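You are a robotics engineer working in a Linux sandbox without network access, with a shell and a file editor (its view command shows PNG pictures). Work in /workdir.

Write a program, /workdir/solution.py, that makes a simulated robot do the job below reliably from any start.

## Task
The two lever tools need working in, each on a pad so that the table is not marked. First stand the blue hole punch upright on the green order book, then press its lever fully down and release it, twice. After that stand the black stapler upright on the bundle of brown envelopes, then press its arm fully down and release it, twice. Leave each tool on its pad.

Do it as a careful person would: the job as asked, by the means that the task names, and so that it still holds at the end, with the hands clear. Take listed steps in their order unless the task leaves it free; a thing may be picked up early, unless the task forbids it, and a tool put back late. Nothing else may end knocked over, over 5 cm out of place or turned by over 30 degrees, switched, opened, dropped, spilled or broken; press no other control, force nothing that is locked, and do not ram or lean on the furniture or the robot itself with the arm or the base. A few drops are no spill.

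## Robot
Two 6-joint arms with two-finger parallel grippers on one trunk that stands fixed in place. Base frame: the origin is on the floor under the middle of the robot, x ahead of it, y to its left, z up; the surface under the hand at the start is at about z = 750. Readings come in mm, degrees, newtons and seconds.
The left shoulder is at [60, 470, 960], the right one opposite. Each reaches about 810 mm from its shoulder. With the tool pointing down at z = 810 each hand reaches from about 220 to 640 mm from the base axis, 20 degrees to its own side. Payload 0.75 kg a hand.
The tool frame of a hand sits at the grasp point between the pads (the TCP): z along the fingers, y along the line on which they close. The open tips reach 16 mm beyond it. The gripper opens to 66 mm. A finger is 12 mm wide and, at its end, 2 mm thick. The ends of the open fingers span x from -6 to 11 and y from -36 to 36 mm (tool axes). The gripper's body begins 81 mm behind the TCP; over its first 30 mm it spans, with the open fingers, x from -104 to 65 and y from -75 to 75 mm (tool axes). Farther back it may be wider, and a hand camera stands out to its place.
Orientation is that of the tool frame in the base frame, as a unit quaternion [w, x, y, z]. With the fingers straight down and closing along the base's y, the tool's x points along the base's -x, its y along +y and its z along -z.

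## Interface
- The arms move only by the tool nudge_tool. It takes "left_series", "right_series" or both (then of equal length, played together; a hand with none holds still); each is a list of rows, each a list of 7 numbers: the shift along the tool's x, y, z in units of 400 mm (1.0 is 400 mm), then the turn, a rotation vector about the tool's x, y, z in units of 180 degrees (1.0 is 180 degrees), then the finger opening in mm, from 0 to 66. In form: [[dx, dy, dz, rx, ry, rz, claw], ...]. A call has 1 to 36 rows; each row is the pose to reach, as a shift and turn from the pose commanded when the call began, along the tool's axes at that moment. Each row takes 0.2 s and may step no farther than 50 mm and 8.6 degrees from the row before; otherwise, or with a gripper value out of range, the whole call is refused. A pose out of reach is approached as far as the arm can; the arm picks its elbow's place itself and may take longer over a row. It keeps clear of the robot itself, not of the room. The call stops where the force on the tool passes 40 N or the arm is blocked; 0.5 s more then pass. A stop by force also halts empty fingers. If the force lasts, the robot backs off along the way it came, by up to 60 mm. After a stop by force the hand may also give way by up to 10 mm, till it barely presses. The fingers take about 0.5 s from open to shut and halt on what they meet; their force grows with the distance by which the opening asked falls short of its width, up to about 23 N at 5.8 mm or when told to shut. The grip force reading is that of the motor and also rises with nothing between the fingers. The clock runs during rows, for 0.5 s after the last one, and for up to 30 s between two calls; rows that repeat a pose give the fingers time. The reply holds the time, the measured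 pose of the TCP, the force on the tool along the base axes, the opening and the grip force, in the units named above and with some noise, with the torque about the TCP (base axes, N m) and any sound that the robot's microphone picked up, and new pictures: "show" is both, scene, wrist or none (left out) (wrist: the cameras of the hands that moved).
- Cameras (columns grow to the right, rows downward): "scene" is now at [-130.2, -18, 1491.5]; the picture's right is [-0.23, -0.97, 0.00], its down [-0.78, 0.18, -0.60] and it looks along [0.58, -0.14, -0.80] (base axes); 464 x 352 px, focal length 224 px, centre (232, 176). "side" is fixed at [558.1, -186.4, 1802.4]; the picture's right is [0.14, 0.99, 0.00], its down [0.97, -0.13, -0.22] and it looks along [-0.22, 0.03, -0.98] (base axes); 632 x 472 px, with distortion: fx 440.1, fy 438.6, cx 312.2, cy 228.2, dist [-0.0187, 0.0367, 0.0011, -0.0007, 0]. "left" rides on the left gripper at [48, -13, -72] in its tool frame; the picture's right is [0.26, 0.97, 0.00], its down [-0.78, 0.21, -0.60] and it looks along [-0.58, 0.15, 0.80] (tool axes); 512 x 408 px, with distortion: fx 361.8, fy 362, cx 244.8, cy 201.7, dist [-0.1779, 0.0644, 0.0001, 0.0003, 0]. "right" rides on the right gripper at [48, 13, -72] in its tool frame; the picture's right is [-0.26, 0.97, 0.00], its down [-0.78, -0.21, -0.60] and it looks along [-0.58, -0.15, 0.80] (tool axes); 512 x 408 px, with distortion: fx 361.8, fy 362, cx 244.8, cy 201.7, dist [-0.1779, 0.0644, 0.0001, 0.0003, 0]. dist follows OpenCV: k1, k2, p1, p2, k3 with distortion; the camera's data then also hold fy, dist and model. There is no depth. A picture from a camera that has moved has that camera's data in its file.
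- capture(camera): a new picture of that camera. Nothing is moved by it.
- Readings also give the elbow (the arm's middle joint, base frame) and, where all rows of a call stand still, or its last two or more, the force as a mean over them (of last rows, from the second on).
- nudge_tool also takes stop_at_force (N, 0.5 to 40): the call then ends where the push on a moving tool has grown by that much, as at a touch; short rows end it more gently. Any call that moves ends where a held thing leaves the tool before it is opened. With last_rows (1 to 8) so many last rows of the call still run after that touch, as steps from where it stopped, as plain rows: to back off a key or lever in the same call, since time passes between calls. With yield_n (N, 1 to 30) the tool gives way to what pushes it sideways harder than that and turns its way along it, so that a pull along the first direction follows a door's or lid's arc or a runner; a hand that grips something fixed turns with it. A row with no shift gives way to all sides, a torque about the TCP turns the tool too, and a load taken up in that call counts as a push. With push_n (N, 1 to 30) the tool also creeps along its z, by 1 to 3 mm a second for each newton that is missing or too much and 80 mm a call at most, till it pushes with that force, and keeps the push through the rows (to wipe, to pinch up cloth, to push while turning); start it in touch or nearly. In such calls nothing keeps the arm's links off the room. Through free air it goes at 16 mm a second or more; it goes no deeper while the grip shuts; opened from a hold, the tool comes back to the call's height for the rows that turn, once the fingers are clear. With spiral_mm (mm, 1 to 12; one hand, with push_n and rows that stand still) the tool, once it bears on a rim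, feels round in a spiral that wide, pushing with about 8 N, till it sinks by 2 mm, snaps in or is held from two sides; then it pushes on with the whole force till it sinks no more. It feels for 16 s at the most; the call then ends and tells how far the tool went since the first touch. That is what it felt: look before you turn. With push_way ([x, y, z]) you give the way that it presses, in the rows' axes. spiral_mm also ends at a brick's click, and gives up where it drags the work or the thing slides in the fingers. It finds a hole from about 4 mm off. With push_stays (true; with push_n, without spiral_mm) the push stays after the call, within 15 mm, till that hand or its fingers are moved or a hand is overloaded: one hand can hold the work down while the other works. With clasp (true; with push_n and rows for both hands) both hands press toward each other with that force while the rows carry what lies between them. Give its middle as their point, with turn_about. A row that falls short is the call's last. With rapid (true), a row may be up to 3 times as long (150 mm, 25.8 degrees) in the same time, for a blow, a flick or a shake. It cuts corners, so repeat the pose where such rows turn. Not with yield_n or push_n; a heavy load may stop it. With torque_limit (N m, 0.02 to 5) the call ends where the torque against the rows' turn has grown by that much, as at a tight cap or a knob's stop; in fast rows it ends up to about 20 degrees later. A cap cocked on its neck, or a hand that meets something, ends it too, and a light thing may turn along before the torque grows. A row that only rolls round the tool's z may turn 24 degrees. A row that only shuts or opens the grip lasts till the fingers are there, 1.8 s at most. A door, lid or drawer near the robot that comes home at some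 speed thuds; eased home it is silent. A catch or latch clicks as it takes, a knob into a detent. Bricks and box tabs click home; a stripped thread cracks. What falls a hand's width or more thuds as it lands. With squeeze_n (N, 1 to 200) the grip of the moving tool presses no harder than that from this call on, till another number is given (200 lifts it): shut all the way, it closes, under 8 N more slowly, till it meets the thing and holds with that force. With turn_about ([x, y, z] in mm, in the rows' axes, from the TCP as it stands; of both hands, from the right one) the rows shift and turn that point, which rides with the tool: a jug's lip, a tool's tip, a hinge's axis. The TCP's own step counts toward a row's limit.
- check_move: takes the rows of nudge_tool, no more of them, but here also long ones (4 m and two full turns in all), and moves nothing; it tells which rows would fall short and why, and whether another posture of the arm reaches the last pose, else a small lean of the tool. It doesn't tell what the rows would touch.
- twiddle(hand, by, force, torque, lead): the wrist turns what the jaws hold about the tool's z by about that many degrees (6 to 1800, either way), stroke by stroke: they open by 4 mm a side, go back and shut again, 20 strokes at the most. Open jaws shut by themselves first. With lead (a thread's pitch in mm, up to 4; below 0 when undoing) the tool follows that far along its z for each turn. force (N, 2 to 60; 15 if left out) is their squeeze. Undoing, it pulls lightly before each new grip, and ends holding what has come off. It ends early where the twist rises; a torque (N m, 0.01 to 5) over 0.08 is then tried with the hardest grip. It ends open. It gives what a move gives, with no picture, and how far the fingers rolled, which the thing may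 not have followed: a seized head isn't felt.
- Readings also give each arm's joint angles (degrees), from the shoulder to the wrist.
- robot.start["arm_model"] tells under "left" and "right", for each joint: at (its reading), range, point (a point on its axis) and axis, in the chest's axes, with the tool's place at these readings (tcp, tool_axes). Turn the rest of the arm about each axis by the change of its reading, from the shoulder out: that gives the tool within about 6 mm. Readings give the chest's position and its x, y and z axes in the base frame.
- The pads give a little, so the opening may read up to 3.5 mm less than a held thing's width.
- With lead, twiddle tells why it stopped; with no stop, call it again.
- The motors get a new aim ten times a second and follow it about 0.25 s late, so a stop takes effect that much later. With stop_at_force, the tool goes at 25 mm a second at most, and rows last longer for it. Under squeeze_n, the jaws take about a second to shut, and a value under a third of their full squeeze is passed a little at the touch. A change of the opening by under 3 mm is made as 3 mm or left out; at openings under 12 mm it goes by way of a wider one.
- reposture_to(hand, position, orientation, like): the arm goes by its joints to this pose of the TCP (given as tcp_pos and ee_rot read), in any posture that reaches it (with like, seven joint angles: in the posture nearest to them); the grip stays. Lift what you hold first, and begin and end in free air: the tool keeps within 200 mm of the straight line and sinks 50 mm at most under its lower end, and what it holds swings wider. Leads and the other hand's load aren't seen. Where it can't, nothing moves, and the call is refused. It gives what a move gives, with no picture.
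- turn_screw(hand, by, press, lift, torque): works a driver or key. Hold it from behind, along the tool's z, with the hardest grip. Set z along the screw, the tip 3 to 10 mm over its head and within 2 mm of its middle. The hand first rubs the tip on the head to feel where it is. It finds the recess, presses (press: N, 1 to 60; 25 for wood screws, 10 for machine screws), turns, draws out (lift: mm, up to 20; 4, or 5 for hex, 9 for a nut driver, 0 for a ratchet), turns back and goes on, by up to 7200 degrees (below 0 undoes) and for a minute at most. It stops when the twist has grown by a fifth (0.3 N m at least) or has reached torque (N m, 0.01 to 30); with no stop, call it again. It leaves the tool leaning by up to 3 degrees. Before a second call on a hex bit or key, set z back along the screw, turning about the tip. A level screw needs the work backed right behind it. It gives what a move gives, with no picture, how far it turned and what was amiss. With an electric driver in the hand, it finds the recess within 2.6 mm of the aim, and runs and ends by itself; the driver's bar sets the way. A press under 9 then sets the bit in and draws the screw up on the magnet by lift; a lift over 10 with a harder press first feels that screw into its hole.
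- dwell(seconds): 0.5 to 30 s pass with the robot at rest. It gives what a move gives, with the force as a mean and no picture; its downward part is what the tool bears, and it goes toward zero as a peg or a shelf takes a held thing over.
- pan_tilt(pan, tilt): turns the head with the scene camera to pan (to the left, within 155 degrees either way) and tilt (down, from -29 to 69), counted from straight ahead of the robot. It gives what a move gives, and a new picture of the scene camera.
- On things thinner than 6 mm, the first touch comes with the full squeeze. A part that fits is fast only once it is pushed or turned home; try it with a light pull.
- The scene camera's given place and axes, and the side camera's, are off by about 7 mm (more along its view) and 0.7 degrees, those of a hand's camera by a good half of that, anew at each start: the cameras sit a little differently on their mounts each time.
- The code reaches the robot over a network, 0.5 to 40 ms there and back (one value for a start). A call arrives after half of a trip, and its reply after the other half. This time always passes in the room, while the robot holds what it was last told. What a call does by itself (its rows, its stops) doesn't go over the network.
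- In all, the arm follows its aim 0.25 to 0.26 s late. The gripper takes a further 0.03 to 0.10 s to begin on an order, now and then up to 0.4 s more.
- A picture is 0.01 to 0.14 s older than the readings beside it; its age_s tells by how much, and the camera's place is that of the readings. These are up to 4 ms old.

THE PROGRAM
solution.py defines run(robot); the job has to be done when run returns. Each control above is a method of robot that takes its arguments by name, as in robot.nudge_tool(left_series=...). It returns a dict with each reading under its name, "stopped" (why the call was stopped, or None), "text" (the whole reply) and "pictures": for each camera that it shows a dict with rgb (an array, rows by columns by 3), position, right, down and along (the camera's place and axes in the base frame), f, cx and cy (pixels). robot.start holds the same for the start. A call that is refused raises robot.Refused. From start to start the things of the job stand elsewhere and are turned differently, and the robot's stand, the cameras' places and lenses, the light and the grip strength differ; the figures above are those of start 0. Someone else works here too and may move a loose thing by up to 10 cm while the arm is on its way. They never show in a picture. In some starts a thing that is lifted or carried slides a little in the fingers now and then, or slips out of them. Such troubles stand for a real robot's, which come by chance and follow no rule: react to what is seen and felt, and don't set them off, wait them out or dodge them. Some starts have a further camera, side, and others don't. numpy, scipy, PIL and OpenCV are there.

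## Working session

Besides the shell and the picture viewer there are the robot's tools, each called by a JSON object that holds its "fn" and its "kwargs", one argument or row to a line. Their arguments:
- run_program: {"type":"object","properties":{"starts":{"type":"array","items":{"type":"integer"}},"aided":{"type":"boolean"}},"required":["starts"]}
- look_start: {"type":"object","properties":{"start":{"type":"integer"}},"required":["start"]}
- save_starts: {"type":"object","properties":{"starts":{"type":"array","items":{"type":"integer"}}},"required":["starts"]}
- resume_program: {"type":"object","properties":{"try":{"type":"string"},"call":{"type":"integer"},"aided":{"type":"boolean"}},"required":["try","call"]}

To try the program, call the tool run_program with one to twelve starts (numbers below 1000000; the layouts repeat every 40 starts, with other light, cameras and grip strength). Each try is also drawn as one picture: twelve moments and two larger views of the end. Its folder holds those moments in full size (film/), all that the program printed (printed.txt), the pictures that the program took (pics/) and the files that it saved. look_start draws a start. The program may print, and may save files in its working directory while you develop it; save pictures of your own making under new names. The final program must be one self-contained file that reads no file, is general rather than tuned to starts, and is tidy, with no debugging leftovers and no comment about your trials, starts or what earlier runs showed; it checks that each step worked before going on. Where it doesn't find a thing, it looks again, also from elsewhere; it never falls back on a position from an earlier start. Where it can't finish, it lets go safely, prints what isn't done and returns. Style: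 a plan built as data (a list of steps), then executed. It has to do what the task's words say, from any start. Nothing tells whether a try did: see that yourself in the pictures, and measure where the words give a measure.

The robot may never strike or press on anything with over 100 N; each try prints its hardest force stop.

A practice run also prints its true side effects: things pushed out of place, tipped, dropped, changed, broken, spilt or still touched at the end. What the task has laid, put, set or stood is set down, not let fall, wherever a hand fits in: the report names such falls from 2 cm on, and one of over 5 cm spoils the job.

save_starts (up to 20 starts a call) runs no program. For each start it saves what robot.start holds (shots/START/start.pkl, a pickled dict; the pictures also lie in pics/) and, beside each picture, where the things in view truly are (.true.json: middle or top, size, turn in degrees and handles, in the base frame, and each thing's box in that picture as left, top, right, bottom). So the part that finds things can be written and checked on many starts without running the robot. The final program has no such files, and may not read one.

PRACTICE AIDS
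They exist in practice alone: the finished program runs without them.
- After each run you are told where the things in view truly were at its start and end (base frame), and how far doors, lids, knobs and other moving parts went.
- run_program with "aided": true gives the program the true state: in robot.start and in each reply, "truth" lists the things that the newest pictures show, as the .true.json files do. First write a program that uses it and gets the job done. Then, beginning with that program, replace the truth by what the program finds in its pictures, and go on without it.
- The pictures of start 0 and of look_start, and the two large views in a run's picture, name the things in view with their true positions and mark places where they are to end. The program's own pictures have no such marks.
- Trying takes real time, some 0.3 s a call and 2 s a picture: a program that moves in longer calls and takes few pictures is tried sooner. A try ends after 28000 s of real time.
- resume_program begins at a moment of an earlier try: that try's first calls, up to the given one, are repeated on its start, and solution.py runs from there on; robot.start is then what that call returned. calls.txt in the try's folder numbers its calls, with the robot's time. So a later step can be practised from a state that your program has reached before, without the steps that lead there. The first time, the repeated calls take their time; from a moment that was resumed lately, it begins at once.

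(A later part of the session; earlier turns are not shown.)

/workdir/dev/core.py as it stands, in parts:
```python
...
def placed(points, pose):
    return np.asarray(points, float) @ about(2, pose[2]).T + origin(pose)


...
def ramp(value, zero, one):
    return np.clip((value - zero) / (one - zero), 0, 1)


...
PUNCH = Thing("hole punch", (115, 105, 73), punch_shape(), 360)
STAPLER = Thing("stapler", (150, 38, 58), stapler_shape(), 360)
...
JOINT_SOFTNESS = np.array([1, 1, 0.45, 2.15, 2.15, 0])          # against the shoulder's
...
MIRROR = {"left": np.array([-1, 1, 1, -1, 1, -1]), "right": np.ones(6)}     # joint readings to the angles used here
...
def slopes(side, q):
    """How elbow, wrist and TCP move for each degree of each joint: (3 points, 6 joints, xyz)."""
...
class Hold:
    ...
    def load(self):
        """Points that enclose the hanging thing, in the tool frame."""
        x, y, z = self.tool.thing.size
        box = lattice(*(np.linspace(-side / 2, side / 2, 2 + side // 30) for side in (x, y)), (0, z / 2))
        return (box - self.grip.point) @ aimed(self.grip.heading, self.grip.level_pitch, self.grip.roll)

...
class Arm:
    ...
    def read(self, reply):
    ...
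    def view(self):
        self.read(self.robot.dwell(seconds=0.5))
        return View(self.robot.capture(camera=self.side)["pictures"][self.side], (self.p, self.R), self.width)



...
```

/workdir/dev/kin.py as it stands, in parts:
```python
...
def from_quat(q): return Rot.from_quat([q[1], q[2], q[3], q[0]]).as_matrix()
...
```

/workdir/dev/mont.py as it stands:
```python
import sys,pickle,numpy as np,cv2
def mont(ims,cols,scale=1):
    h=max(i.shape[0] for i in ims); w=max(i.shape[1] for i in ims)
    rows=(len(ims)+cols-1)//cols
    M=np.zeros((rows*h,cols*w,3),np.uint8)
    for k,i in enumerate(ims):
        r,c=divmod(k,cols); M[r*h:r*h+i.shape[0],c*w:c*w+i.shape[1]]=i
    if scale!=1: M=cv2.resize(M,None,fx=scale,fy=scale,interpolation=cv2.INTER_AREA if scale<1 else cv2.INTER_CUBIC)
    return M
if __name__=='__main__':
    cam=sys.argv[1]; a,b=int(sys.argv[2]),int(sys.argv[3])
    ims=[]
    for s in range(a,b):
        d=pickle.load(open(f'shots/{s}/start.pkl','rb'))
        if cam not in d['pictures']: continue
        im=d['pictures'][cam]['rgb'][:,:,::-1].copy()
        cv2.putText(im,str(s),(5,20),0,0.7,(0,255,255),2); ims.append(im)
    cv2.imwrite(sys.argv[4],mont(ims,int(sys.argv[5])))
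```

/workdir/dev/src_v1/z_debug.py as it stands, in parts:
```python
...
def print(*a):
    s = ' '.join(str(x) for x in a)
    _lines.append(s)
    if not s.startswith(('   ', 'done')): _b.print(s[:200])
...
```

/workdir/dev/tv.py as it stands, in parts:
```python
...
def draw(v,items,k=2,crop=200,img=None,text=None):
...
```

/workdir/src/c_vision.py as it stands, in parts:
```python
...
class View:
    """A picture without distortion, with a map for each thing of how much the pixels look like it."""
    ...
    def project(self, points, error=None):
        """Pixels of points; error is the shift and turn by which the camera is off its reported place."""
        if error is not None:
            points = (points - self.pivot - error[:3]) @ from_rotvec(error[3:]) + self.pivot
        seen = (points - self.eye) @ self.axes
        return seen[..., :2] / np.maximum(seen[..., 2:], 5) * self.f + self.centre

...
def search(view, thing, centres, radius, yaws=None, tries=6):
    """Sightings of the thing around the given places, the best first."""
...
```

{"fn": "run_program", "kwargs": {
  "starts": [0,10,17,12],
  "aided": true
}}

```text
start 0: the program ran to its end; ended at 241 s after 202 calls; force stops 0; side effects: none; picture: runs/011_start0/film.png
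truly, at the start (base frame, mm): hole punch middle [350.0, -402.0, 769.0], turned -7.0 degrees; order book middle [615.0, -286.0, 756.0], turned 92.0 degrees; hole punch lever middle [349.0, -412.0, 808.0], turned to -0.0 degrees (shut 0.0, open 16.0); stapler middle [307.0, -37.0, 766.0], turned -62.0 degrees; bundle of envelopes middle [558.0, 37.0, 757.0], turned -147.0 degrees; stapler arm middle [308.0, -38.0, 791.0], turned to -0.0 degrees (shut 0.0, open 9.0); wave pouch middle [622.0, -481.0, 759.0], its own corners [[505.0, -410.0, 762.0], [509.0, -556.0, 766.0], [552.0, -577.0, 762.0], [806.0, -468.0, 762.0]], 96% lying open
truly, at the end (base frame, mm): hole punch middle [613.0, -270.0, 782.0], turned -90.0 degrees; order book middle [616.0, -286.0, 756.0], turned 92.0 degrees; hole punch lever middle [602.0, -270.0, 821.0], turned to -0.0 degrees (shut 0.0, open 16.0); stapler middle [550.0, 35.0, 780.0], turned -133.0 degrees; bundle of envelopes middle [558.0, 37.0, 757.0], turned -147.0 degrees; stapler arm middle [549.0, 34.0, 805.0], turned to -0.0 degrees (shut 0.0, open 9.0)
truly, parts that move: hole punch lever turns from 0 (shut) to 16 (open) degrees: -0 at the start, -0 to 16 on the way, -0 at the end; stapler arm turns from 0 (shut) to 9 (open) degrees: -0 at the start, -0 to 9 on the way, -0 at the end

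start 10: the program ran to its end; ended at 364 s after 285 calls; force stops 0; side effects: none; picture: runs/011_start10/film.png
truly, at the start (base frame, mm): hole punch middle [275.0, -412.0, 769.0], turned 65.0 degrees; order book middle [568.0, -251.0, 756.0], turned 77.0 degrees; hole punch lever middle [284.0, -416.0, 808.0], turned to -0.0 degrees (shut 0.0, open 16.0); stapler middle [396.0, 170.0, 766.0], turned -17.0 degrees; bundle of envelopes middle [582.0, 16.0, 757.0], turned 80.0 degrees; stapler arm middle [397.0, 170.0, 791.0], turned to -0.0 degrees (shut 0.0, open 9.0); wave pouch middle [622.0, -481.0, 759.0], its own corners [[505.0, -410.0, 762.0], [509.0, -556.0, 766.0], [552.0, -577.0, 762.0], [806.0, -468.0, 762.0]], 96% lying open
truly, at the end (base frame, mm): hole punch middle [572.0, -254.0, 782.0], turned -100.0 degrees; order book middle [569.0, -251.0, 756.0], turned 77.0 degrees; hole punch lever middle [562.0, -252.0, 821.0], turned to -0.0 degrees (shut 0.0, open 16.0); stapler middle [583.0, 37.0, 780.0], turned -78.0 degrees; bundle of envelopes middle [585.0, 14.0, 757.0], turned 80.0 degrees; stapler arm middle [583.0, 35.0, 805.0], turned to -0.0 degrees (shut 0.0, open 9.0)
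truly, parts that move: hole punch lever turns from 0 (shut) to 16 (open) degrees: -0 at the start, -0 to 16 on the way, -0 at the end; stapler arm turns from 0 (shut) to 9 (open) degrees: -0 at the start, -0 to 9 on the way, -0 at the end

start 17: the program ran to its end; ended at 391 s after 290 calls; force stops 0; side effects: none; picture: runs/011_start17/film.png
truly, at the start (base frame, mm): hole punch middle [455.0, 151.0, 769.0], turned 97.0 degrees; order book middle [660.0, 332.0, 756.0], turned 150.0 degrees; hole punch lever middle [466.0, 153.0, 808.0], turned to -0.0 degrees (shut 0.0, open 16.0); stapler middle [246.0, 387.0, 766.0], turned 169.0 degrees; bundle of envelopes middle [406.0, 496.0, 757.0], turned 54.0 degrees; stapler arm middle [245.0, 387.0, 791.0], turned to -0.0 degrees (shut 0.0, open 9.0); owl pouch middle [315.0, 687.0, 759.0], its own corners [[180.0, 665.0, 759.0], [278.0, 558.0, 769.0], [318.0, 564.0, 750.0], [446.0, 814.0, 762.0]], 97% lying open; toothbrush middle [534.0, 611.0, 758.0], turned 115.0 degrees; tag cord middle [557.0, 618.0, 751.0]; tag cord middle [587.0, 492.0, 753.0]; tag cord middle [587.0, 475.0, 751.0]; tag cord middle [590.0, 573.0, 758.0]; tag cord middle [600.0, 505.0, 754.0]; tag cord middle [602.0, 505.0, 752.0]; tag cord middle [604.0, 522.0, 755.0]
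truly, at the end (base frame, mm): hole punch middle [666.0, 333.0, 782.0], turned 153.0 degrees; order book middle [662.0, 332.0, 756.0], turned 150.0 degrees; hole punch lever middle [670.0, 342.0, 821.0], turned to -0.0 degrees (shut 0.0, open 16.0); stapler middle [246.0, 387.0, 766.0], turned 169.0 degrees; bundle of envelopes middle [406.0, 496.0, 757.0], turned 54.0 degrees; stapler arm middle [245.0, 387.0, 791.0], turned to -0.0 degrees (shut 0.0, open 9.0); owl pouch middle [315.0, 687.0, 759.0], its own corners [[180.0, 665.0, 759.0], [278.0, 558.0, 769.0], [318.0, 564.0, 750.0], [446.0, 814.0, 762.0]], 97% lying open; toothbrush middle [534.0, 611.0, 758.0], turned 115.0 degrees; tag cord middle [587.0, 492.0, 753.0]; tag cord middle [557.0, 618.0, 751.0]; tag cord middle [587.0, 475.0, 751.0]; tag cord middle [590.0, 573.0, 758.0]
truly, parts that move: hole punch lever turns from 0 (shut) to 16 (open) degrees: -0 at the start, -0 to 16 on the way, -0 at the end; stapler arm turns from 0 (shut) to 9 (open) degrees: -0 at the start, -0 to -0 on the way, -0 at the end
setback (stand the stapler on the envelopes): the stapler isn't where it was
setback (stand the stapler on the envelopes): the stapler isn't where it was
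setback (stand the stapler on the envelopes): the stapler isn't where it was
setback (stand the stapler on the envelopes): the stapler isn't where it was
setback (stand the stapler on the envelopes): the stapler isn't where it was
setback (stand the stapler on the envelopes): the stapler isn't where it was
not done: stand the stapler on the envelopes; press the stapler a first time; press the stapler a second time; see that each tool is left on its pad

start 12: the program ran to its end; ended at 433 s after 355 calls; force stops 1, the hardest at 40 N; side effects: none; picture: runs/011_start12/film.png
truly, at the start (base frame, mm): hole punch middle [283.0, -181.0, 769.0], turned 168.0 degrees; order book middle [569.0, -56.0, 756.0], turned -7.0 degrees; hole punch lever middle [285.0, -171.0, 808.0], turned to -0.0 degrees (shut 0.0, open 16.0); stapler middle [339.0, 171.0, 766.0], turned 103.0 degrees; bundle of envelopes middle [624.0, 189.0, 757.0], turned 170.0 degrees; stapler arm middle [339.0, 172.0, 791.0], turned to -0.0 degrees (shut 0.0, open 9.0)
truly, at the end (base frame, mm): hole punch middle [581.0, -57.0, 782.0], turned -101.0 degrees; order book middle [569.0, -56.0, 756.0], turned -7.0 degrees; hole punch lever middle [571.0, -55.0, 821.0], turned to -0.0 degrees (shut 0.0, open 16.0); stapler middle [623.0, 194.0, 780.0], turned 169.0 degrees; bundle of envelopes middle [623.0, 189.0, 757.0], turned 170.0 degrees; stapler arm middle [621.0, 194.0, 805.0], turned to -0.0 degrees (shut 0.0, open 9.0)
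truly, parts that move: hole punch lever turns from 0 (shut) to 16 (open) degrees: -0 at the start, -0 to 16 on the way, -0 at the end; stapler arm turns from 0 (shut) to 9 (open) degrees: -0 at the start, -0 to 9 on the way, -0 at the end
setback (stand the hole punch on the order book): stopped in row 5 (left hand): the force on the tool passed its limit at 40 N (the readings are from after the stop); the commanded pose is now the mea
setback (press the hole punch a first time): the lever of the hole punch went 1 mm, not 18
```

```bash
cd /workdir; grep -v -E '^      (down|creep|press)' runs/011_start12/debug.txt | cut -c1-190 | sed -E 's/ \| (stap|bund).*//' | head -70; grep -E '^      press|pressed' runs/011_start12/debug.txt | head -50
```

```text
   PIC call 5 7.9 ['scene'] hole 283,-181,769 168 t0 | orde 569,-56,756 -7 t0
   survey hole punch [ 285. -180.  167.  750.] 0.78 0.9
   survey stapler [345. 177. 103. 750.] 0.87 1.0
   survey order book [574. -54. 172. 750.] 0.86 1.0
   survey bundle of envelopes [624. 190. 170. 750.] 0.74 1.0
done: find the tools and the pads
   PIC call 10  ['left'] hole 283,-181,769 168 t0 | orde 569,-56,756 -7 t0
   look left order book [602. -45.  -4. 750.] 0.88 [0.88, 0.44, 0.05, 0.05] 0.68
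   PIC call 13  ['left'] hole 283,-181,769 168 t0 | orde 569,-56,756 -7 t0
   look left hole punch [ 303. -188.  172.  750.] 0.79 [0.79, 0.29, 0.28, 0.23, 0.19] 0.8
   plan left 90 17 90 [602. -45. 243. 763.] 2.1 [-58.  58.  72.  68. -41.  42.] [-50.  59.  65. -53. -29. 133.] z [13. 13. 13. 22. 29. 29. 29. 29.]
   PIC call 18  ['left'] hole 283,-181,769 168 t0 | orde 569,-56,756 -7 t0
   close 65 [-6. -4.  1.] 0.04 0.44
   PIC call 23  ['left'] hole 283,-181,769 168 t0 | orde 569,-56,756 -7 t0
   look left order book [604. -45.  -4. 750.] 0.89 [0.89, 0.36, 0.07, 0.06] 0.67
   PIC call 26  ['left'] hole 283,-181,769 168 t0 | orde 569,-56,756 -7 t0
   look left hole punch [ 302. -195.  172.  750.] 0.77 [0.77, 0.77, 0.22, 0.22, 0.18] 0.72
   plan left 90 17 90 [604. -45. 243. 763.] 2.4 [-58.  59.  70.  69. -41.  40.] [-50.  59.  65. -54. -29. 134.] z [13. 13. 13. 22. 29. 29. 29. 29.]
   PIC call 31  ['left'] hole 283,-181,769 168 t0 | orde 569,-56,756 -7 t0
   close 65 [-6.  3.  2.] 0.04 0.44
   PIC call 34  ['left'] hole 283,-181,769 168 t0 | orde 569,-56,756 -7 t0
   close 38 [-7.  5.  1.] 0.01 0.42
   closed 8.9 [ 0.5 -0.1 -3.6]
   lifted 8.6 [-1.   1.2 -0.3]
   carried 8.6 [0.5 0.4 0. ]
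   PIC call 46 63.4 ['scene'] hole 410,-135,804 -163 t4 | orde 569,-56,756 -7 t0
   pad [-31.  -8. 176.   0.] 0.72 0.72 0.45
   carried 8.6 [-0.7 -0.  -2.5]
   PIC call 48 68.0 ['scene'] hole 591,-42,805 -118 t5 | orde 569,-56,756 -7 t0
   pad [-35.  -7. 177.   0.] 0.46 0.46 0.32
   set [577.8 -30.7 824.8] [2.3 0.1 7.8] 6.1 8.9
   PIC call 64  ['left'] hole 593,-42,782 -119 t0 | orde 569,-56,756 -7 t0
   look left hole punch [ 612.  -36. -115.  763.] 0.81 [0.81, 0.44, 0.43, 0.4, 0.35] 1.0
   inspect [592. -53.  -4. 750.] 0.83 0.57 margin -9 off [  20.   16. -111.   13.]
   PIC call 67  ['left'] hole 593,-42,782 -119 t0 | orde 569,-56,756 -7 t0
   look left hole punch [ 615.  -34. -115.  763.] 0.78 [0.78, 0.28, 0.28, 0.23, 0.21] 0.71
   plan left 69 17 85 [594. -50. 266. 763.] 1.0 [-41.  57.  70.  12. -21.  75.] [-52.  59.  66. -56. -33. 130.] z [29. 29. 29.]
   PIC call 73  ['left'] hole 593,-42,782 -119 t0 | orde 569,-56,756 -7 t0
   close 65 [ -9. -12.   4.] 0.18 0.49
   PIC call 80  ['left'] hole 593,-42,782 -119 t0 | orde 569,-56,756 -7 t0
   look left hole punch [ 615.  -35. -115.  763.] 0.73 [0.73, 0.24, 0.24, 0.21, 0.2] 0.73
   plan left 69 17 85 [594. -51. 266. 763.] 1.0 [-41.  57.  70.  12. -21.  75.] [-52.  59.  66. -57. -33. 130.] z [29. 29. 29.]
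   PIC call 86  ['left'] hole 593,-42,782 -119 t0 | orde 569,-56,756 -7 t0
   close 65 [-10. -11.   5.] 0.18 0.49
   PIC call 89  ['left'] hole 593,-42,782 -119 t0 | orde 569,-56,756 -7 t0
   close 38 [-5. -2.  9.] 0.14 0.38
   closed 8.6 [-0.5  0.4 -5.4]
   !! call 99 nudge_tool 126.3 [] stopped in row 5 (left hand): the force on the tool passed its limit at 40 N (the readings are from after the stop); the commanded pose is now the measured 
setback (stand the hole punch on the order book): stopped in row 5 (left hand): the force on the tool passed its limit at 40 N (the readings are from after the stop); the commanded pose is n
   set [588.9  -8.5 830.8] [ 1.3 -1.4  9. ] 0.9 8.6
   PIC call 106 137.1 ['scene'] hole 578,-17,782 -114 t0 | orde 569,-56,756 -7 t0
   survey hole punch [ 605.  -14. -112.  750.] 0.76 1.0
   survey stapler [345. 176. 103. 750.] 0.87 1.0
   survey order book [575. -54. 172. 750.] 0.81 0.69
   survey bundle of envelopes [626. 190. 170. 750.] 0.75 1.0
   PIC call 111  ['left'] hole 578,-17,782 -114 t0 | orde 569,-56,756 -7 t0
   look left hole punch [ 587.  -13. -112.  763.] 0.74 [0.74, 0.29, 0.28, 0.27, 0.26] 0.92
   inspect [583. -53. 174. 750.] 0.56 0.42 margin -4 off [   5.   41. -286.   13.]
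   PIC call 114  ['left'] hole 578,-17,782 -114 t0 | orde 569,-56,756 -7 t0
   look left hole punch [ 596.  -10. -111.  763.] 0.82 [0.82, 0.29, 0.29, 0.28, 0.23] 0.72
   plan left 69 24 85 [591. -51. 264. 763.] 0.7 [-42.  51.  79.  -3. -16.  87.] [-52.  58.  68. -53. -32. 127.] z [29. 29. 29.]
   PIC call 120  ['left'] hole 578,-17,782 -114 t0 | orde 569,-56,756 -7 t0
   close 65 [  2. -16.  -5.] 0.05 0.62
   PIC call 126  ['left'] hole 578,-17,782 -114 t0 | orde 569,-56,756 -7 t0
   look left hole punch [ 593.   -9. -111.  763.] 0.86 [0.86, 0.43, 0.39, 0.36, 0.32] 0.81
   plan left 69 24 85 [589. -49. 264. 763.] 0.7 [-42.  50.  80.  -3. -16.  87.] [-52.  57.  69. -53. -33. 126.] z [29. 29. 29.]
   PIC call 132  ['left'] hole 578,-17,782 -114 t0 | orde 569,-56,756 -7 t0
   close 65 [-1. 11. 19.] 0.08 0.51
   PIC call 135  ['left'] hole 578,-17,782 -114 t0 | orde 569,-56,756 -7 t0
   close 38 [  1. -16.  21.] 0.08 0.65
      press [-1.4  3.6  6.8] [-1.4  3.6 -4.2] 5.5
      press [-1.8  3.8  2.6] [-1.8  3.8 -5.4] 7.2
      press [-1.5  3.7  0.6] [-1.5  3.7 -4.4] 6.5
      press [-1.1  3.6 -1.3] [-1.1  3.6 -3.3] 8.0
      press [ 0.3  3.1 -1.8] [ 0.3  3.1 -0.8] 8.2
      press [ 1.8  2.4 -2.3] [1.8 2.4 1.7] 7.8
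      press [ 2.8  2.  -3. ] [3.1 1.8 4. ] 6.3
      press [ 3.   2.1 -3.4] [4.  1.6 6.6] 7.7
      press [ 3.1  2.4 -3.6] [4.8 1.5 9.4] 7.0
   pressed 1.3 -3.6 9.4 7.0
      press [-1.4 -1.1  9.1] [-1.4 -1.1 -1.9] 4.4
      press [-1.9 -0.8  7.3] [-1.9 -0.8 -0.7] 4.8
      press [-2.  -1.   4.4] [-2.  -1.  -0.6] 4.4
      press [-2.1 -0.6  0.7] [-2.1 -0.6 -1.3] 4.3
      press [-2.5 -0.4 -2.2] [-2.5 -0.4 -1.2] 7.5
      press [-1.9 -1.2 -2.2] [-1.9 -1.2  1.8] 7.0
      press [-1.7 -1.6 -2.2] [-1.5 -2.   4.8] 6.0
      press [-1.7 -1.9 -2.6] [-1.1 -2.8  7.4] 7.1
      press [-1.8 -1.4 -4.3] [-0.8 -2.9  8.7] 7.1
      press [-1.6 -1.4 -5.2] [ 0.2 -3.2 10.8] 8.1
      press [-1.6 -1.  -5.7] [ 0.8 -3.3 13.3] 7.3
      press [-1.7 -1.6 -7.5] [ 1.2 -4.4 14.5] 8.5
      press [-1.7 -0.7 -8.7] [ 2.  -3.9 16.3] 7.8
      press [-1.7 -0.8 -9.5] [ 2.7 -4.4 18.5] 10.1
      press [ -1.6  -0.8 -10. ] [ 3.4 -4.9 21. ] 10.5
      press [ -1.5  -0.8 -10.8] [ 4.  -5.4 23.2] 11.2
      press [ -1.5  -1.  -12. ] [ 4.6 -6.1 25. ] 13.0
      press [ -2.2  -0.7 -13.9] [ 4.5 -6.2 26.1] 9.8
      press [ -2.8  -0.6 -14.8] [ 4.8 -6.4 28.2] 10.5
      press [ -3.   -0.6 -15.2] [ 5.2 -6.9 30.8] 11.2
      press [ -2.9  -0.9 -14.8] [ 5.8 -7.7 34.2] 14.9
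      press [ -3.3  -0.7 -15.7] [ 5.6 -8.2 36.3] 13.3
   pressed 13.5 -15.7 36.3 13.3
      press [-1.5 -0.7 11.3] [-1.5 -0.8  0.3] 4.9
      press [-1.8 -0.5  8.2] [-1.8 -0.6  0.2] 4.4
      press [-1.9  0.2  2.6] [-1.9  0.1 -2.4] 5.2
      press [-1.8 -0.1  0.8] [-1.8 -0.1 -1.2] 4.8
      press [-1.8  0.2 -1.5] [-1.8  0.2 -0.5] 4.5
      press [-1.9 -0.2 -2.6] [-1.9 -0.2  1.4] 9.0
      press [-1.3 -0.7 -2.8] [-1.2 -1.   4.2] 7.3
      press [-0.7 -1.  -3.6] [-0.1 -1.9  6.4] 6.4
      press [-1.1 -0.6 -4.9] [ 0.  -2.   8.1] 7.2
      press [-1.  -0.7 -5.2] [ 0.8 -2.5 10.8] 7.0
      press [-0.9 -0.5 -6.2] [ 1.4 -2.8 12.8] 7.7
      press [-1.  -0.8 -7.1] [ 1.9 -3.6 14.9] 10.3
      press [-1.  -0.6 -8.3] [ 2.5 -3.8 16.7] 8.8
      press [-0.9 -0.6 -9.2] [ 3.3 -4.3 18.8] 8.1
      press [-0.9 -0.6 -9.5] [ 3.9 -4.7 21.5] 10.3
      press [ -1.2  -0.5 -10.7] [ 4.1 -5.2 23.3] 10.1
      press [ -1.6  -0.7 -11.5] [ 4.3 -5.8 25.5] 10.9
```

```bash
cd /workdir; grep -v -E '^      (down|creep|press)' runs/011_start17/debug.txt | cut -c1-190 | sed -E 's/ \| (stap|bund).*//' | head -75
```

```text
   PIC call 3 3.4 ['scene'] hole 455,151,769 97 t0 | orde 660,332,756 150 t0
   survey hole punch [442. 147.  98. 750.] 0.8 1.0
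   survey stapler [253. -12. -44. 750.] 0.61 0.73
   survey order book [645. 330. 151. 750.] 0.85 1.0
   survey bundle of envelopes [386. 489.  54. 750.] 0.59 1.0
done: find the tools and the pads
   PIC call 7  ['left'] hole 455,151,769 97 t0 | orde 660,332,756 150 t0
   look left order book [669. 333. 151. 750.] 0.92 [0.92, 0.92, 0.54, 0.44] 0.84
   PIC call 10  ['left'] hole 455,151,769 97 t0 | orde 660,332,756 150 t0
   look left hole punch [458. 143.  98. 750.] 0.81 [0.81, 0.32, 0.31, 0.24, 0.23] 0.86
   plan left 156 33 -75 [669. 333. 151. 763.] 4.6 [-15.  46.  87. -64.  69.  53.] [  4.  45.  85. -93.  52.  50.] z [13. 13. 13. 13. 23. 29. 29.]
   PIC call 15  ['left'] hole 455,151,769 97 t0 | orde 660,332,756 150 t0
   close 65 [0. 3. 0.] 0.48 0.55
   PIC call 18  ['left'] hole 455,151,769 97 t0 | orde 660,332,756 150 t0
   close 38 [ 5. -5. -1.] 0.42 0.55
   closed 20.2 [ 1.3 -1.6  5.1]
   lifted 9.0 [-4.6 -0.6 -2.2]
   carried 9.0 [-2.7  0.7 -2.2]
   PIC call 30 47.3 ['scene'] hole 515,205,805 119 t18 | orde 660,332,756 150 t0
   pad [-74. -96.   4.   0.] 0.24 0.26 0.36
   carried 9.0 [-0.9 -0.1 -1.9]
   PIC call 32 52.1 ['scene'] hole 671,319,812 155 t14 | orde 660,332,756 150 t0
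   pad [-25.  -6.  -1.   0.] 0.86 0.86 0.59
   set [657.  358.8 852.2] [1.9 2.7 6.8] 6.8 9.0
   PIC call 46  ['left'] hole 671,319,782 151 t0 | orde 660,332,756 150 t0
   look left hole punch [692. 316. 152. 763.] 0.74 [0.74, 0.39, 0.39, 0.39, 0.38] 1.0
   inspect [676. 333. 151. 750.] 0.85 0.57 margin -4 off [ 16. -17.   1.  13.]
   PIC call 49  ['left'] hole 671,319,782 151 t0 | orde 660,332,756 150 t0
   look left hole punch [684. 318. 152. 763.] 0.79 [0.79, 0.43, 0.41, 0.38, 0.21] 0.84
   plan left 156 24 -75 [668. 335. 151. 763.] 3.0 [  4.  50.  83. -93.  49.  51.] [  4.  45.  85. -93.  52.  49.] z [29. 29.]
   PIC call 54  ['left'] hole 671,319,782 151 t0 | orde 660,332,756 150 t0
   close 65 [ 3. -2. -1.] 0.34 0.58
   PIC call 57  ['left'] hole 671,319,782 151 t0 | orde 660,332,756 150 t0
   close 38 [ 0.  1. -1.] 0.31 0.54
   closed 14.0 [ 2.8 -2.6  4.6]
   lifted 9.0 [-2.4 -2.8 -1.3]
   carried 9.0 [-2.6 -0.8 -3.2]
   PIC call 69 95.1 ['scene'] hole 659,331,816 156 t13 | orde 660,332,756 150 t0
   pad [-25.  -8.  -1.   0.] 0.84 0.85 0.59
   set [657.1 360.8 844.3] [2.5 3.  7.9] 8.0 9.0
   PIC call 86  ['left'] hole 663,334,782 154 t0 | orde 661,332,756 150 t0
   look left hole punch [675. 334. 155. 763.] 0.81 [0.81, 0.42, 0.41, 0.41, 0.38] 1.0
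   inspect [670. 335. 151. 750.] 0.88 0.56 margin 12 off [ 5. -1.  4. 13.]
done: stand the hole punch on the order book
   PIC call 89  ['left'] hole 663,334,782 154 t0 | orde 661,332,756 150 t0
   look left hole punch [671. 329. 153. 763.] 0.76 [0.76, 0.44, 0.43, 0.38, 0.34] 0.67
   !! call 108 nudge_tool 137.2 ['heard: thud'] 
   pressed 18.4 -14.5 28.5 22.8
done: press the hole punch a first time
   PIC call 116  ['left'] hole 664,333,782 153 t0 | orde 661,332,756 150 t0
   look left hole punch [675. 327. 153. 763.] 0.79 [0.79, 0.49, 0.44, 0.35, 0.22] 0.69
   pressed 19.1 -14.5 28.5 21.3
done: press the hole punch a second time
   PIC call 143  ['left'] hole 666,333,782 153 t0 | orde 662,332,756 150 t0
   look left bundle of envelopes [409. 495.  54. 750.] 0.73 [0.73, 0.27, 0.26, 0.18] 0.74
   PIC call 146  ['left'] hole 666,333,782 153 t0 | orde 662,332,756 150 t0
   look left stapler [ 326.   26. -173.  750.] 0.01 [0.01, 0.0, 0.0, 0.0, 0.0] 0.62
   look left stapler [381.  -4. -48. 750.] 0.0 [0.0, 0.0, 0.0, -0.0, -0.0] 0.41
   PIC call 149  ['left'] hole 666,333,782 153 t0 | orde 662,332,756 150 t0
   look left stapler [207. -15. -32. 750.] 0.16 [0.18, 0.16, 0.16, 0.15, 0.11] 0.88
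   look left stapler [207. -15. -32. 750.] 0.16 [0.18, 0.16, 0.16, 0.15, 0.11] 0.88
setback (stand the stapler on the envelopes): the stapler isn't where it was
   PIC call 152 188.7 ['scene'] hole 666,333,782 153 t0 | orde 662,332,756 150 t0
   survey hole punch [669. 338. 153. 750.] 0.78 1.0
   survey stapler [253. -11. -44. 750.] 0.6 0.73
   survey order book [645. 327. 149. 750.] 0.82 0.68
   survey bundle of envelopes [386. 489.  54. 750.] 0.59 1.0
   PIC call 156  ['left'] hole 666,333,782 153 t0 | orde 662,332,756 150 t0
   look left bundle of envelopes [409. 495.  54. 750.] 0.72 [0.72, 0.27, 0.17, 0.06] 0.74
   PIC call 159  ['left'] hole 666,333,782 153 t0 | orde 662,332,756 150 t0
   look left stapler [249.  -7. -27. 750.] 0.18 [0.21, 0.18, 0.17, 0.16, 0.14] 0.96
   look left stapler [249.  -7. -27. 750.] 0.17 [0.24, 0.23, 0.21, 0.17, 0.15] 0.96
   PIC call 162  ['left'] hole 666,333,782 153 t0 | orde 662,332,756 150 t0
   look left stapler [191. -26.  90. 750.] 0.26 [0.26, 0.19, 0.18, 0.07, 0.04] 0.47
   look left stapler [191. -26.  90. 750.] 0.26 [0.26, 0.25, 0.19, 0.13, 0.0] 0.47
```

```bash
cd /workdir/dev; cat > press.py <<'E'
from tv import *
import re
def compliance(side,q): return (slopes(side,q)[2][:,2]**2*JOINT_SOFTNESS).sum()*np.degrees(1)/1000*0.21
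for d in sorted(sum([glob.glob(f'../runs/{a}*') for a in sys.argv[1:]],[])):
    D=open(d+'/debug.txt').read().split('\n'); L=pickle.load(open(d+'/log.pkl','rb')); seq=[]; call=None; side=None
    for l in D:
        if l.startswith('   PIC call'): call=int(l.split()[2])
        if l.startswith('   look'): side=l.split()[1]; what=l.split()[2]
        if l.startswith('      press'):
            v=[float(x) for x in re.findall(r'-?\d+\.?\d*',l)]; seq.append((v[2],v[5],v[6]))
        if l.startswith('   pressed'):
            r=L[call+10][2]; q=np.delete(r[side+'_joint angles'],2)*MIRROR[side]; c=compliance(side,q); A=np.array(seq); seq=[]
            F=np.maximum.accumulate(A[:,1])/c
            print(d[8:],what[:4],side[0],f'q3 {q[2]:.0f} c {c:.1f} end F {F[-1]:.1f} rd {A[-1,2]:.0f}  z above the end at F=0,2,4..:',' '.join(f'{np.interp(f,F,A[:,0])-A[-1,0]:.1f}' for f in np.arange(0,F[-1],2)), f'| z {A[-1,0]}')
E
python press.py 011
```

```text
011_start0 hole r q3 70 c 1.3 end F 17.2 rd 25  z above the end at F=0,2,4..: 29.2 20.1 9.0 4.9 1.0 0.4 0.3 0.3 0.2 | z -17.8
011_start0 hole r q3 63 c 1.4 end F 14.4 rd 22  z above the end at F=0,2,4..: 15.9 15.1 3.1 1.3 0.0 0.0 0.0 0.0 | z -17.4
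011_start0 stap r q3 59 c 2.3 end F 8.8 rd 7  z above the end at F=0,2,4..: 21.4 13.0 10.6 2.2 0.2 | z -10.7
011_start0 stap r q3 59 c 2.3 end F 11.4 rd 11  z above the end at F=0,2,4..: 21.8 11.3 6.2 2.1 0.3 0.1 | z -10.7
011_start10 hole r q3 60 c 1.2 end F 17.3 rd 25  z above the end at F=0,2,4..: 16.0 13.2 8.7 7.1 1.9 0.1 0.1 0.1 0.1 | z -18.8
011_start10 hole r q3 67 c 1.2 end F 18.5 rd 27  z above the end at F=0,2,4..: 21.5 16.6 12.0 4.6 0.9 0.1 0.1 0.1 0.0 0.0 | z -18.5
011_start10 stap l q3 65 c 1.8 end F 10.8 rd 14  z above the end at F=0,2,4..: 15.8 12.0 2.3 0.0 0.0 0.1 | z -14.1
011_start10 stap l q3 64 c 1.8 end F 10.5 rd 14  z above the end at F=0,2,4..: 15.1 11.5 1.1 0.2 0.0 -0.0 | z -14.6
011_start12 hole l q3 60 c 2.2 end F 4.2 rd 7  z above the end at F=0,2,4..: 1.6 0.5 0.0 | z -3.6
011_start12 hole l q3 58 c 2.3 end F 15.6 rd 13  z above the end at F=0,2,4..: 13.5 13.5 11.1 8.9 6.2 4.8 1.0 0.7 | z -15.7
011_start12 hole l q3 58 c 2.3 end F 16.6 rd 16  z above the end at F=0,2,4..: 27.4 13.1 11.1 9.4 6.9 5.4 1.6 -0.2 -0.2 | z -16.1
011_start12 stap l q3 60 c 1.9 end F 10.3 rd 13  z above the end at F=0,2,4..: 13.2 10.0 3.4 0.7 0.4 0.1 | z -14.9
011_start12 stap l q3 61 c 1.9 end F 10.5 rd 15  z above the end at F=0,2,4..: 12.5 6.8 3.2 0.6 0.1 0.0 | z -14.6
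011_start17 hole l q3 66 c 1.8 end F 16.1 rd 23  z above the end at F=0,2,4..: 19.5 16.7 15.5 12.3 8.4 2.3 0.4 0.1 0.0 | z -14.5
011_start17 hole l q3 64 c 1.8 end F 15.8 rd 21  z above the end at F=0,2,4..: 19.1 16.8 14.1 11.6 8.6 1.5 0.3 0.1 | z -14.5
```

```bash
cd /workdir/dev; python - <<'E'
from tv import *
L=pickle.load(open('../runs/011_start17/log.pkl','rb'))
im=L[3][2]['pictures']['scene']['rgb'][:,:,::-1]
cv2.imwrite('m1.png',cv2.resize((255*(im/255)**.7).astype(np.uint8),None,fx=2.2,fy=2.2,interpolation=cv2.INTER_CUBIC))
E
```

```text
(no output)
```

View /workdir/dev/m1.png

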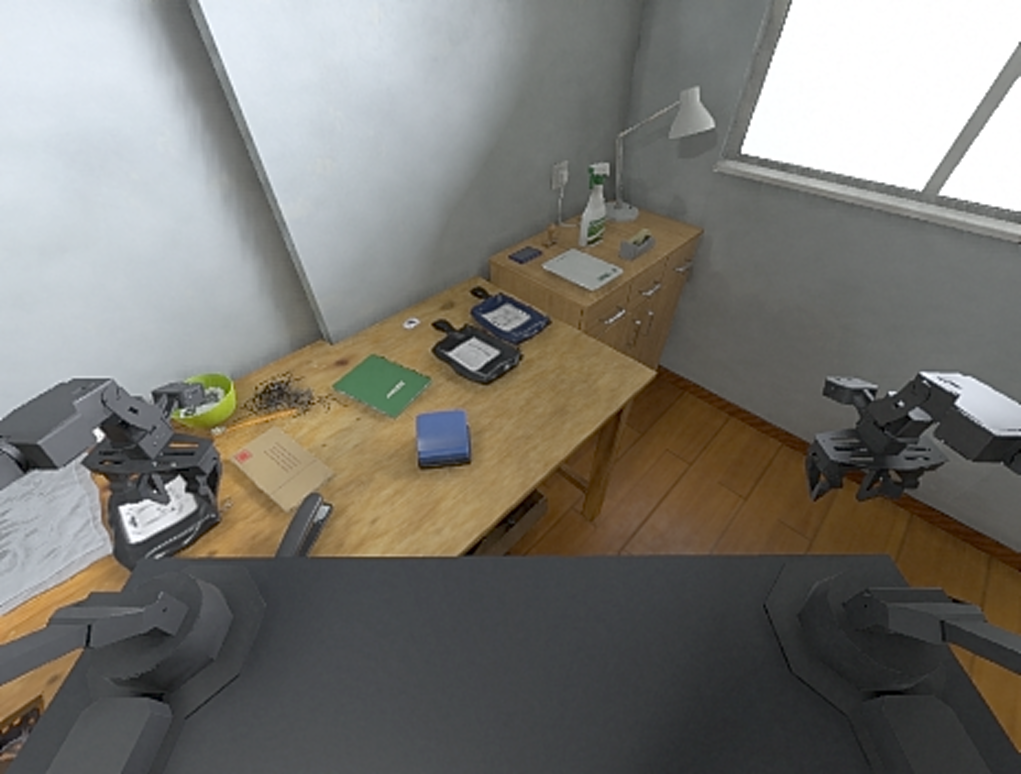

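```bash
cd /workdir/dev; cat > closeups.py <<'E'
from tv import *
import re
def closeups(*prefixes):
  for d in sorted(sum([glob.glob(f'../runs/{a}*') for a in prefixes],[])):
    D=open(d+'/debug.txt').read().split('\n'); L=pickle.load(open(d+'/log.pkl','rb'))
    for l in D:
        if l.startswith('   PIC call'): call=int(l.split()[2])
        if l.startswith('   look') and ('punch' in l or 'stapler' in l):
            side=l.split()[1]; th=STAPLER if 'stapler' in l else PUNCH; pose=np.array([float(x) for x in re.search(r'\[(.*?)\]',l).group(1).split()])
        if l.startswith('   close '):
            last=L[call-1][2]; r=L[call][2]
            v=View(r['pictures'][side],(np.array(last[side+'_tcp_pos']),from_quat(last[side+'_ee_rot'])),last[side+'_gripper_width'])
            yield d[8:],int(l.split()[1]),th,pose,v,l
if __name__=='__main__':
    ims=[]
    for d,dist,th,pose,v,l in closeups('011'):
        print(d,th.name[:4],l)
        m,s=map(float,l.split()[-2:])
        if m<0.55*min(max(s,.25),.6) and len(ims)<30:
            r,g,b=np.moveaxis(v.rgb+8,2,0); blue=ramp(np.log(b/r),0.25,0.5)
            ims.append(draw(v,[(th,pose,None)],k=1,crop=0,text=f'{d[4:]} {dist}')[::2,::2]); ims.append(draw(v,[],k=1,crop=0,img=blue)[::2,::2])
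    cv2.imwrite('m1.png',mont(ims,6,.8))
E
python closeups.py
```

```text
011_start0 hole    close 65 [ 2. -0. -0.] 0.68 0.62
011_start0 hole    close 38 [ 0.  0. -1.] 0.66 0.58
011_start0 stap    close 65 [ 0.  8. -1.] 0.6 0.62
011_start0 stap    close 38 [ 4. -1. -0.] 0.53 0.55
011_start10 hole    close 65 [-5. 10.  1.] 0.17 0.48
011_start10 hole    close 65 [-7.  5.  2.] 0.18 0.5
011_start10 hole    close 38 [-6.  6.  3.] 0.11 0.5
011_start10 hole    close 65 [-7.  5.  1.] 0.77 0.6
011_start10 hole    close 38 [-4.  5.  1.] 0.71 0.61
011_start10 stap    close 65 [ 0. -8. -3.] 0.11 0.53
011_start10 stap    close 65 [-2. -6. -2.] 0.07 0.49
011_start10 stap    close 38 [-22.  -1.   6.] 0.01 0.41
011_start12 hole    close 65 [-6. -4.  1.] 0.04 0.44
011_start12 hole    close 65 [-6.  3.  2.] 0.04 0.44
011_start12 hole    close 38 [-7.  5.  1.] 0.01 0.42
011_start12 hole    close 65 [ -9. -12.   4.] 0.18 0.49
011_start12 hole    close 65 [-10. -11.   5.] 0.18 0.49
011_start12 hole    close 38 [-5. -2.  9.] 0.14 0.38
011_start12 hole    close 65 [  2. -16.  -5.] 0.05 0.62
011_start12 hole    close 65 [-1. 11. 19.] 0.08 0.51
011_start12 hole    close 38 [  1. -16.  21.] 0.08 0.65
011_start12 stap    close 65 [-2.  5.  0.] 0.44 0.47
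011_start12 stap    close 38 [-1.  5.  0.] 0.42 0.52
011_start17 hole    close 65 [0. 3. 0.] 0.48 0.55
011_start17 hole    close 38 [ 5. -5. -1.] 0.42 0.55
011_start17 hole    close 65 [ 3. -2. -1.] 0.34 0.58
011_start17 hole    close 38 [ 0.  1. -1.] 0.31 0.54
011_start17 stap    close 65 [-8. -6. -0.] 0.0 0.57
011_start17 stap    close 65 [-9.  4. -3.] 0.0 0.54
011_start17 stap    close 65 [-22.  17.  -4.] -0.0 0.46
011_start17 stap    close 65 [-26.  11.   5.] 0.0 0.42
```

View /workdir/dev/m1.png

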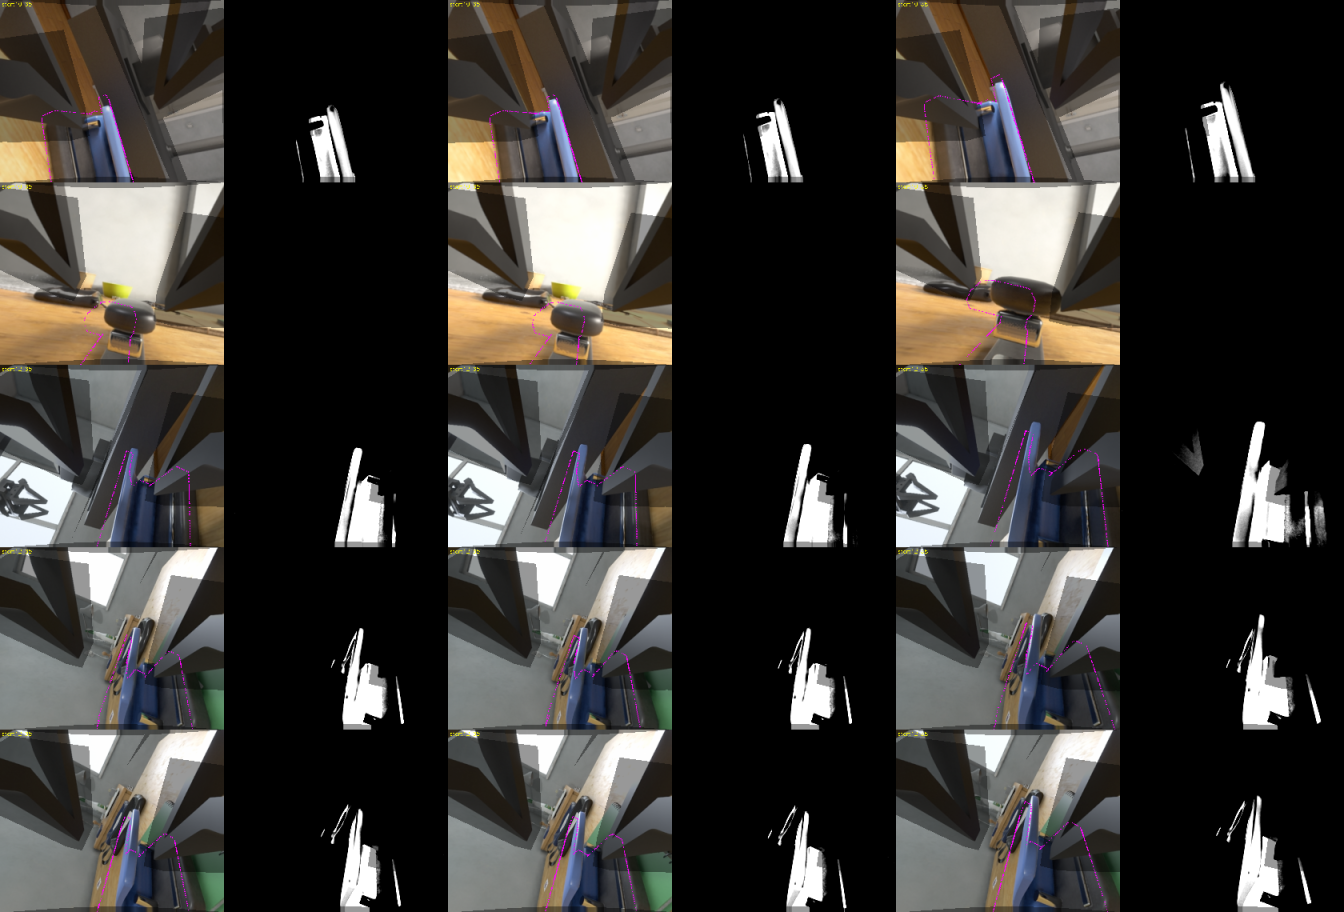

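```bash
cd /workdir/dev; cat > t13.py <<'E'
from closeups import *
rng=np.random.default_rng(0)
def overlap(view,thing,pose,ev,parts):
    mask=np.zeros(view.clear.shape,np.uint8)
    for part in parts:
        cv2.fillConvexPoly(mask,cv2.convexHull(np.clip(view.project(placed(part,pose)),-5e3,5e3).astype(np.int32)),1)
    k=4; mask=mask[::k,::k]; ring=cv2.dilate(mask,np.ones((15,15),np.uint8))-mask
    clear=view.clear[::k,::k].astype(np.float32); e=ev[::k,::k]*clear
    scale=view.f/np.linalg.norm(placed((0,0,45),pose)-view.eye)/k; n=int(14*scale)
    def tot(img,m): return cv2.matchTemplate(cv2.copyMakeBorder(img.astype(np.float32),n,n,n,n,cv2.BORDER_CONSTANT),m.astype(np.float32),cv2.TM_CCORR)
    s=tot(e,mask)/(tot(clear,mask)+60)-tot(e,ring)/(tot(clear,ring)+60)
    i,j=np.unravel_index(s.argmax(),s.shape)
    return s.max(),(j-n)/scale,(i-n)/scale
for d,dist,th,pose,v,l in closeups('011'):
    r,g,b=np.moveaxis(v.rgb+8,2,0); blue=ramp(np.log(b/r),0.25,0.5)
    ev,parts=(blue,th.parts[1:]) if th is PUNCH else (v.evidence[th],th.parts)
    F=[]
    for _ in range(60):
        a=rng.uniform(0,6.3); q=pose+[*(rng.uniform(35,100)*np.array([np.cos(a),np.sin(a)])),rng.uniform(-50,50),0]
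        if np.linalg.norm(placed((0,0,45),q)-v.eye)>70: F.append(overlap(v,th,q,ev,parts)[0])
    print(d,th.name[:4],dist,'%.2f %3.0f %3.0f'%overlap(v,th,pose,ev,parts),'false',np.percentile(F,[75,90,100]).round(2).tolist())
E
python t13.py
```

```text
011_start0 hole 65 0.70  -2  -4 false [0.4, 0.48, 0.58]
011_start0 hole 38 0.70  -5  -5 false [0.4, 0.5, 0.58]
011_start0 stap 65 0.44  -8   5 false [0.25, 0.43, 0.77]
011_start0 stap 38 0.34 -11   5 false [0.31, 0.48, 0.81]
011_start10 hole 65 0.68  -2  -6 false [0.44, 0.48, 0.58]
011_start10 hole 65 0.69   0   0 false [0.41, 0.5, 0.64]
011_start10 hole 38 0.69  -2  -2 false [0.43, 0.54, 0.67]
011_start10 hole 65 0.63 -10 -12 false [0.29, 0.45, 0.56]
011_start10 hole 38 0.61  -9 -12 false [0.28, 0.43, 0.57]
011_start10 stap 65 0.40 -13   0 false [0.23, 0.3, 0.39]
011_start10 stap 65 0.41 -13  -2 false [0.25, 0.29, 0.4]
011_start10 stap 38 0.46 -14   4 false [0.23, 0.32, 0.39]
011_start12 hole 65 0.69 -10   4 false [0.52, 0.62, 0.73]
011_start12 hole 65 0.67 -12  10 false [0.45, 0.59, 0.72]
011_start12 hole 38 0.65 -10  12 false [0.47, 0.58, 0.67]
011_start12 hole 65 0.58 -12  10 false [0.49, 0.58, 0.68]
011_start12 hole 65 0.59 -12  10 false [0.48, 0.56, 0.67]
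011_start12 hole 38 0.59 -12  12 false [0.46, 0.57, 0.65]
011_start12 hole 65 0.65 -12   6 false [0.48, 0.61, 0.69]
011_start12 hole 65 0.68 -12   4 false [0.45, 0.57, 0.71]
011_start12 hole 38 0.66 -11   5 false [0.48, 0.59, 0.7]
011_start12 stap 65 0.72  -5   3 false [0.34, 0.47, 0.67]
011_start12 stap 38 0.73  -3   3 false [0.29, 0.55, 0.73]
011_start17 hole 65 0.83   6  -2 false [0.41, 0.51, 0.63]
011_start17 hole 38 0.78   7  -2 false [0.36, 0.47, 0.59]
011_start17 hole 65 0.58   9  -2 false [0.25, 0.31, 0.4]
011_start17 hole 38 0.57   7  -2 false [0.31, 0.35, 0.45]
011_start17 stap 65 0.01 -13 -13 false [0.0, 0.01, 0.01]
011_start17 stap 65 0.00 -13 -13 false [0.0, 0.01, 0.01]
011_start17 stap 65 0.01 -13 -13 false [0.01, 0.01, 0.02]
011_start17 stap 65 0.00 -13 -13 false [0.0, 0.01, 0.01]
```

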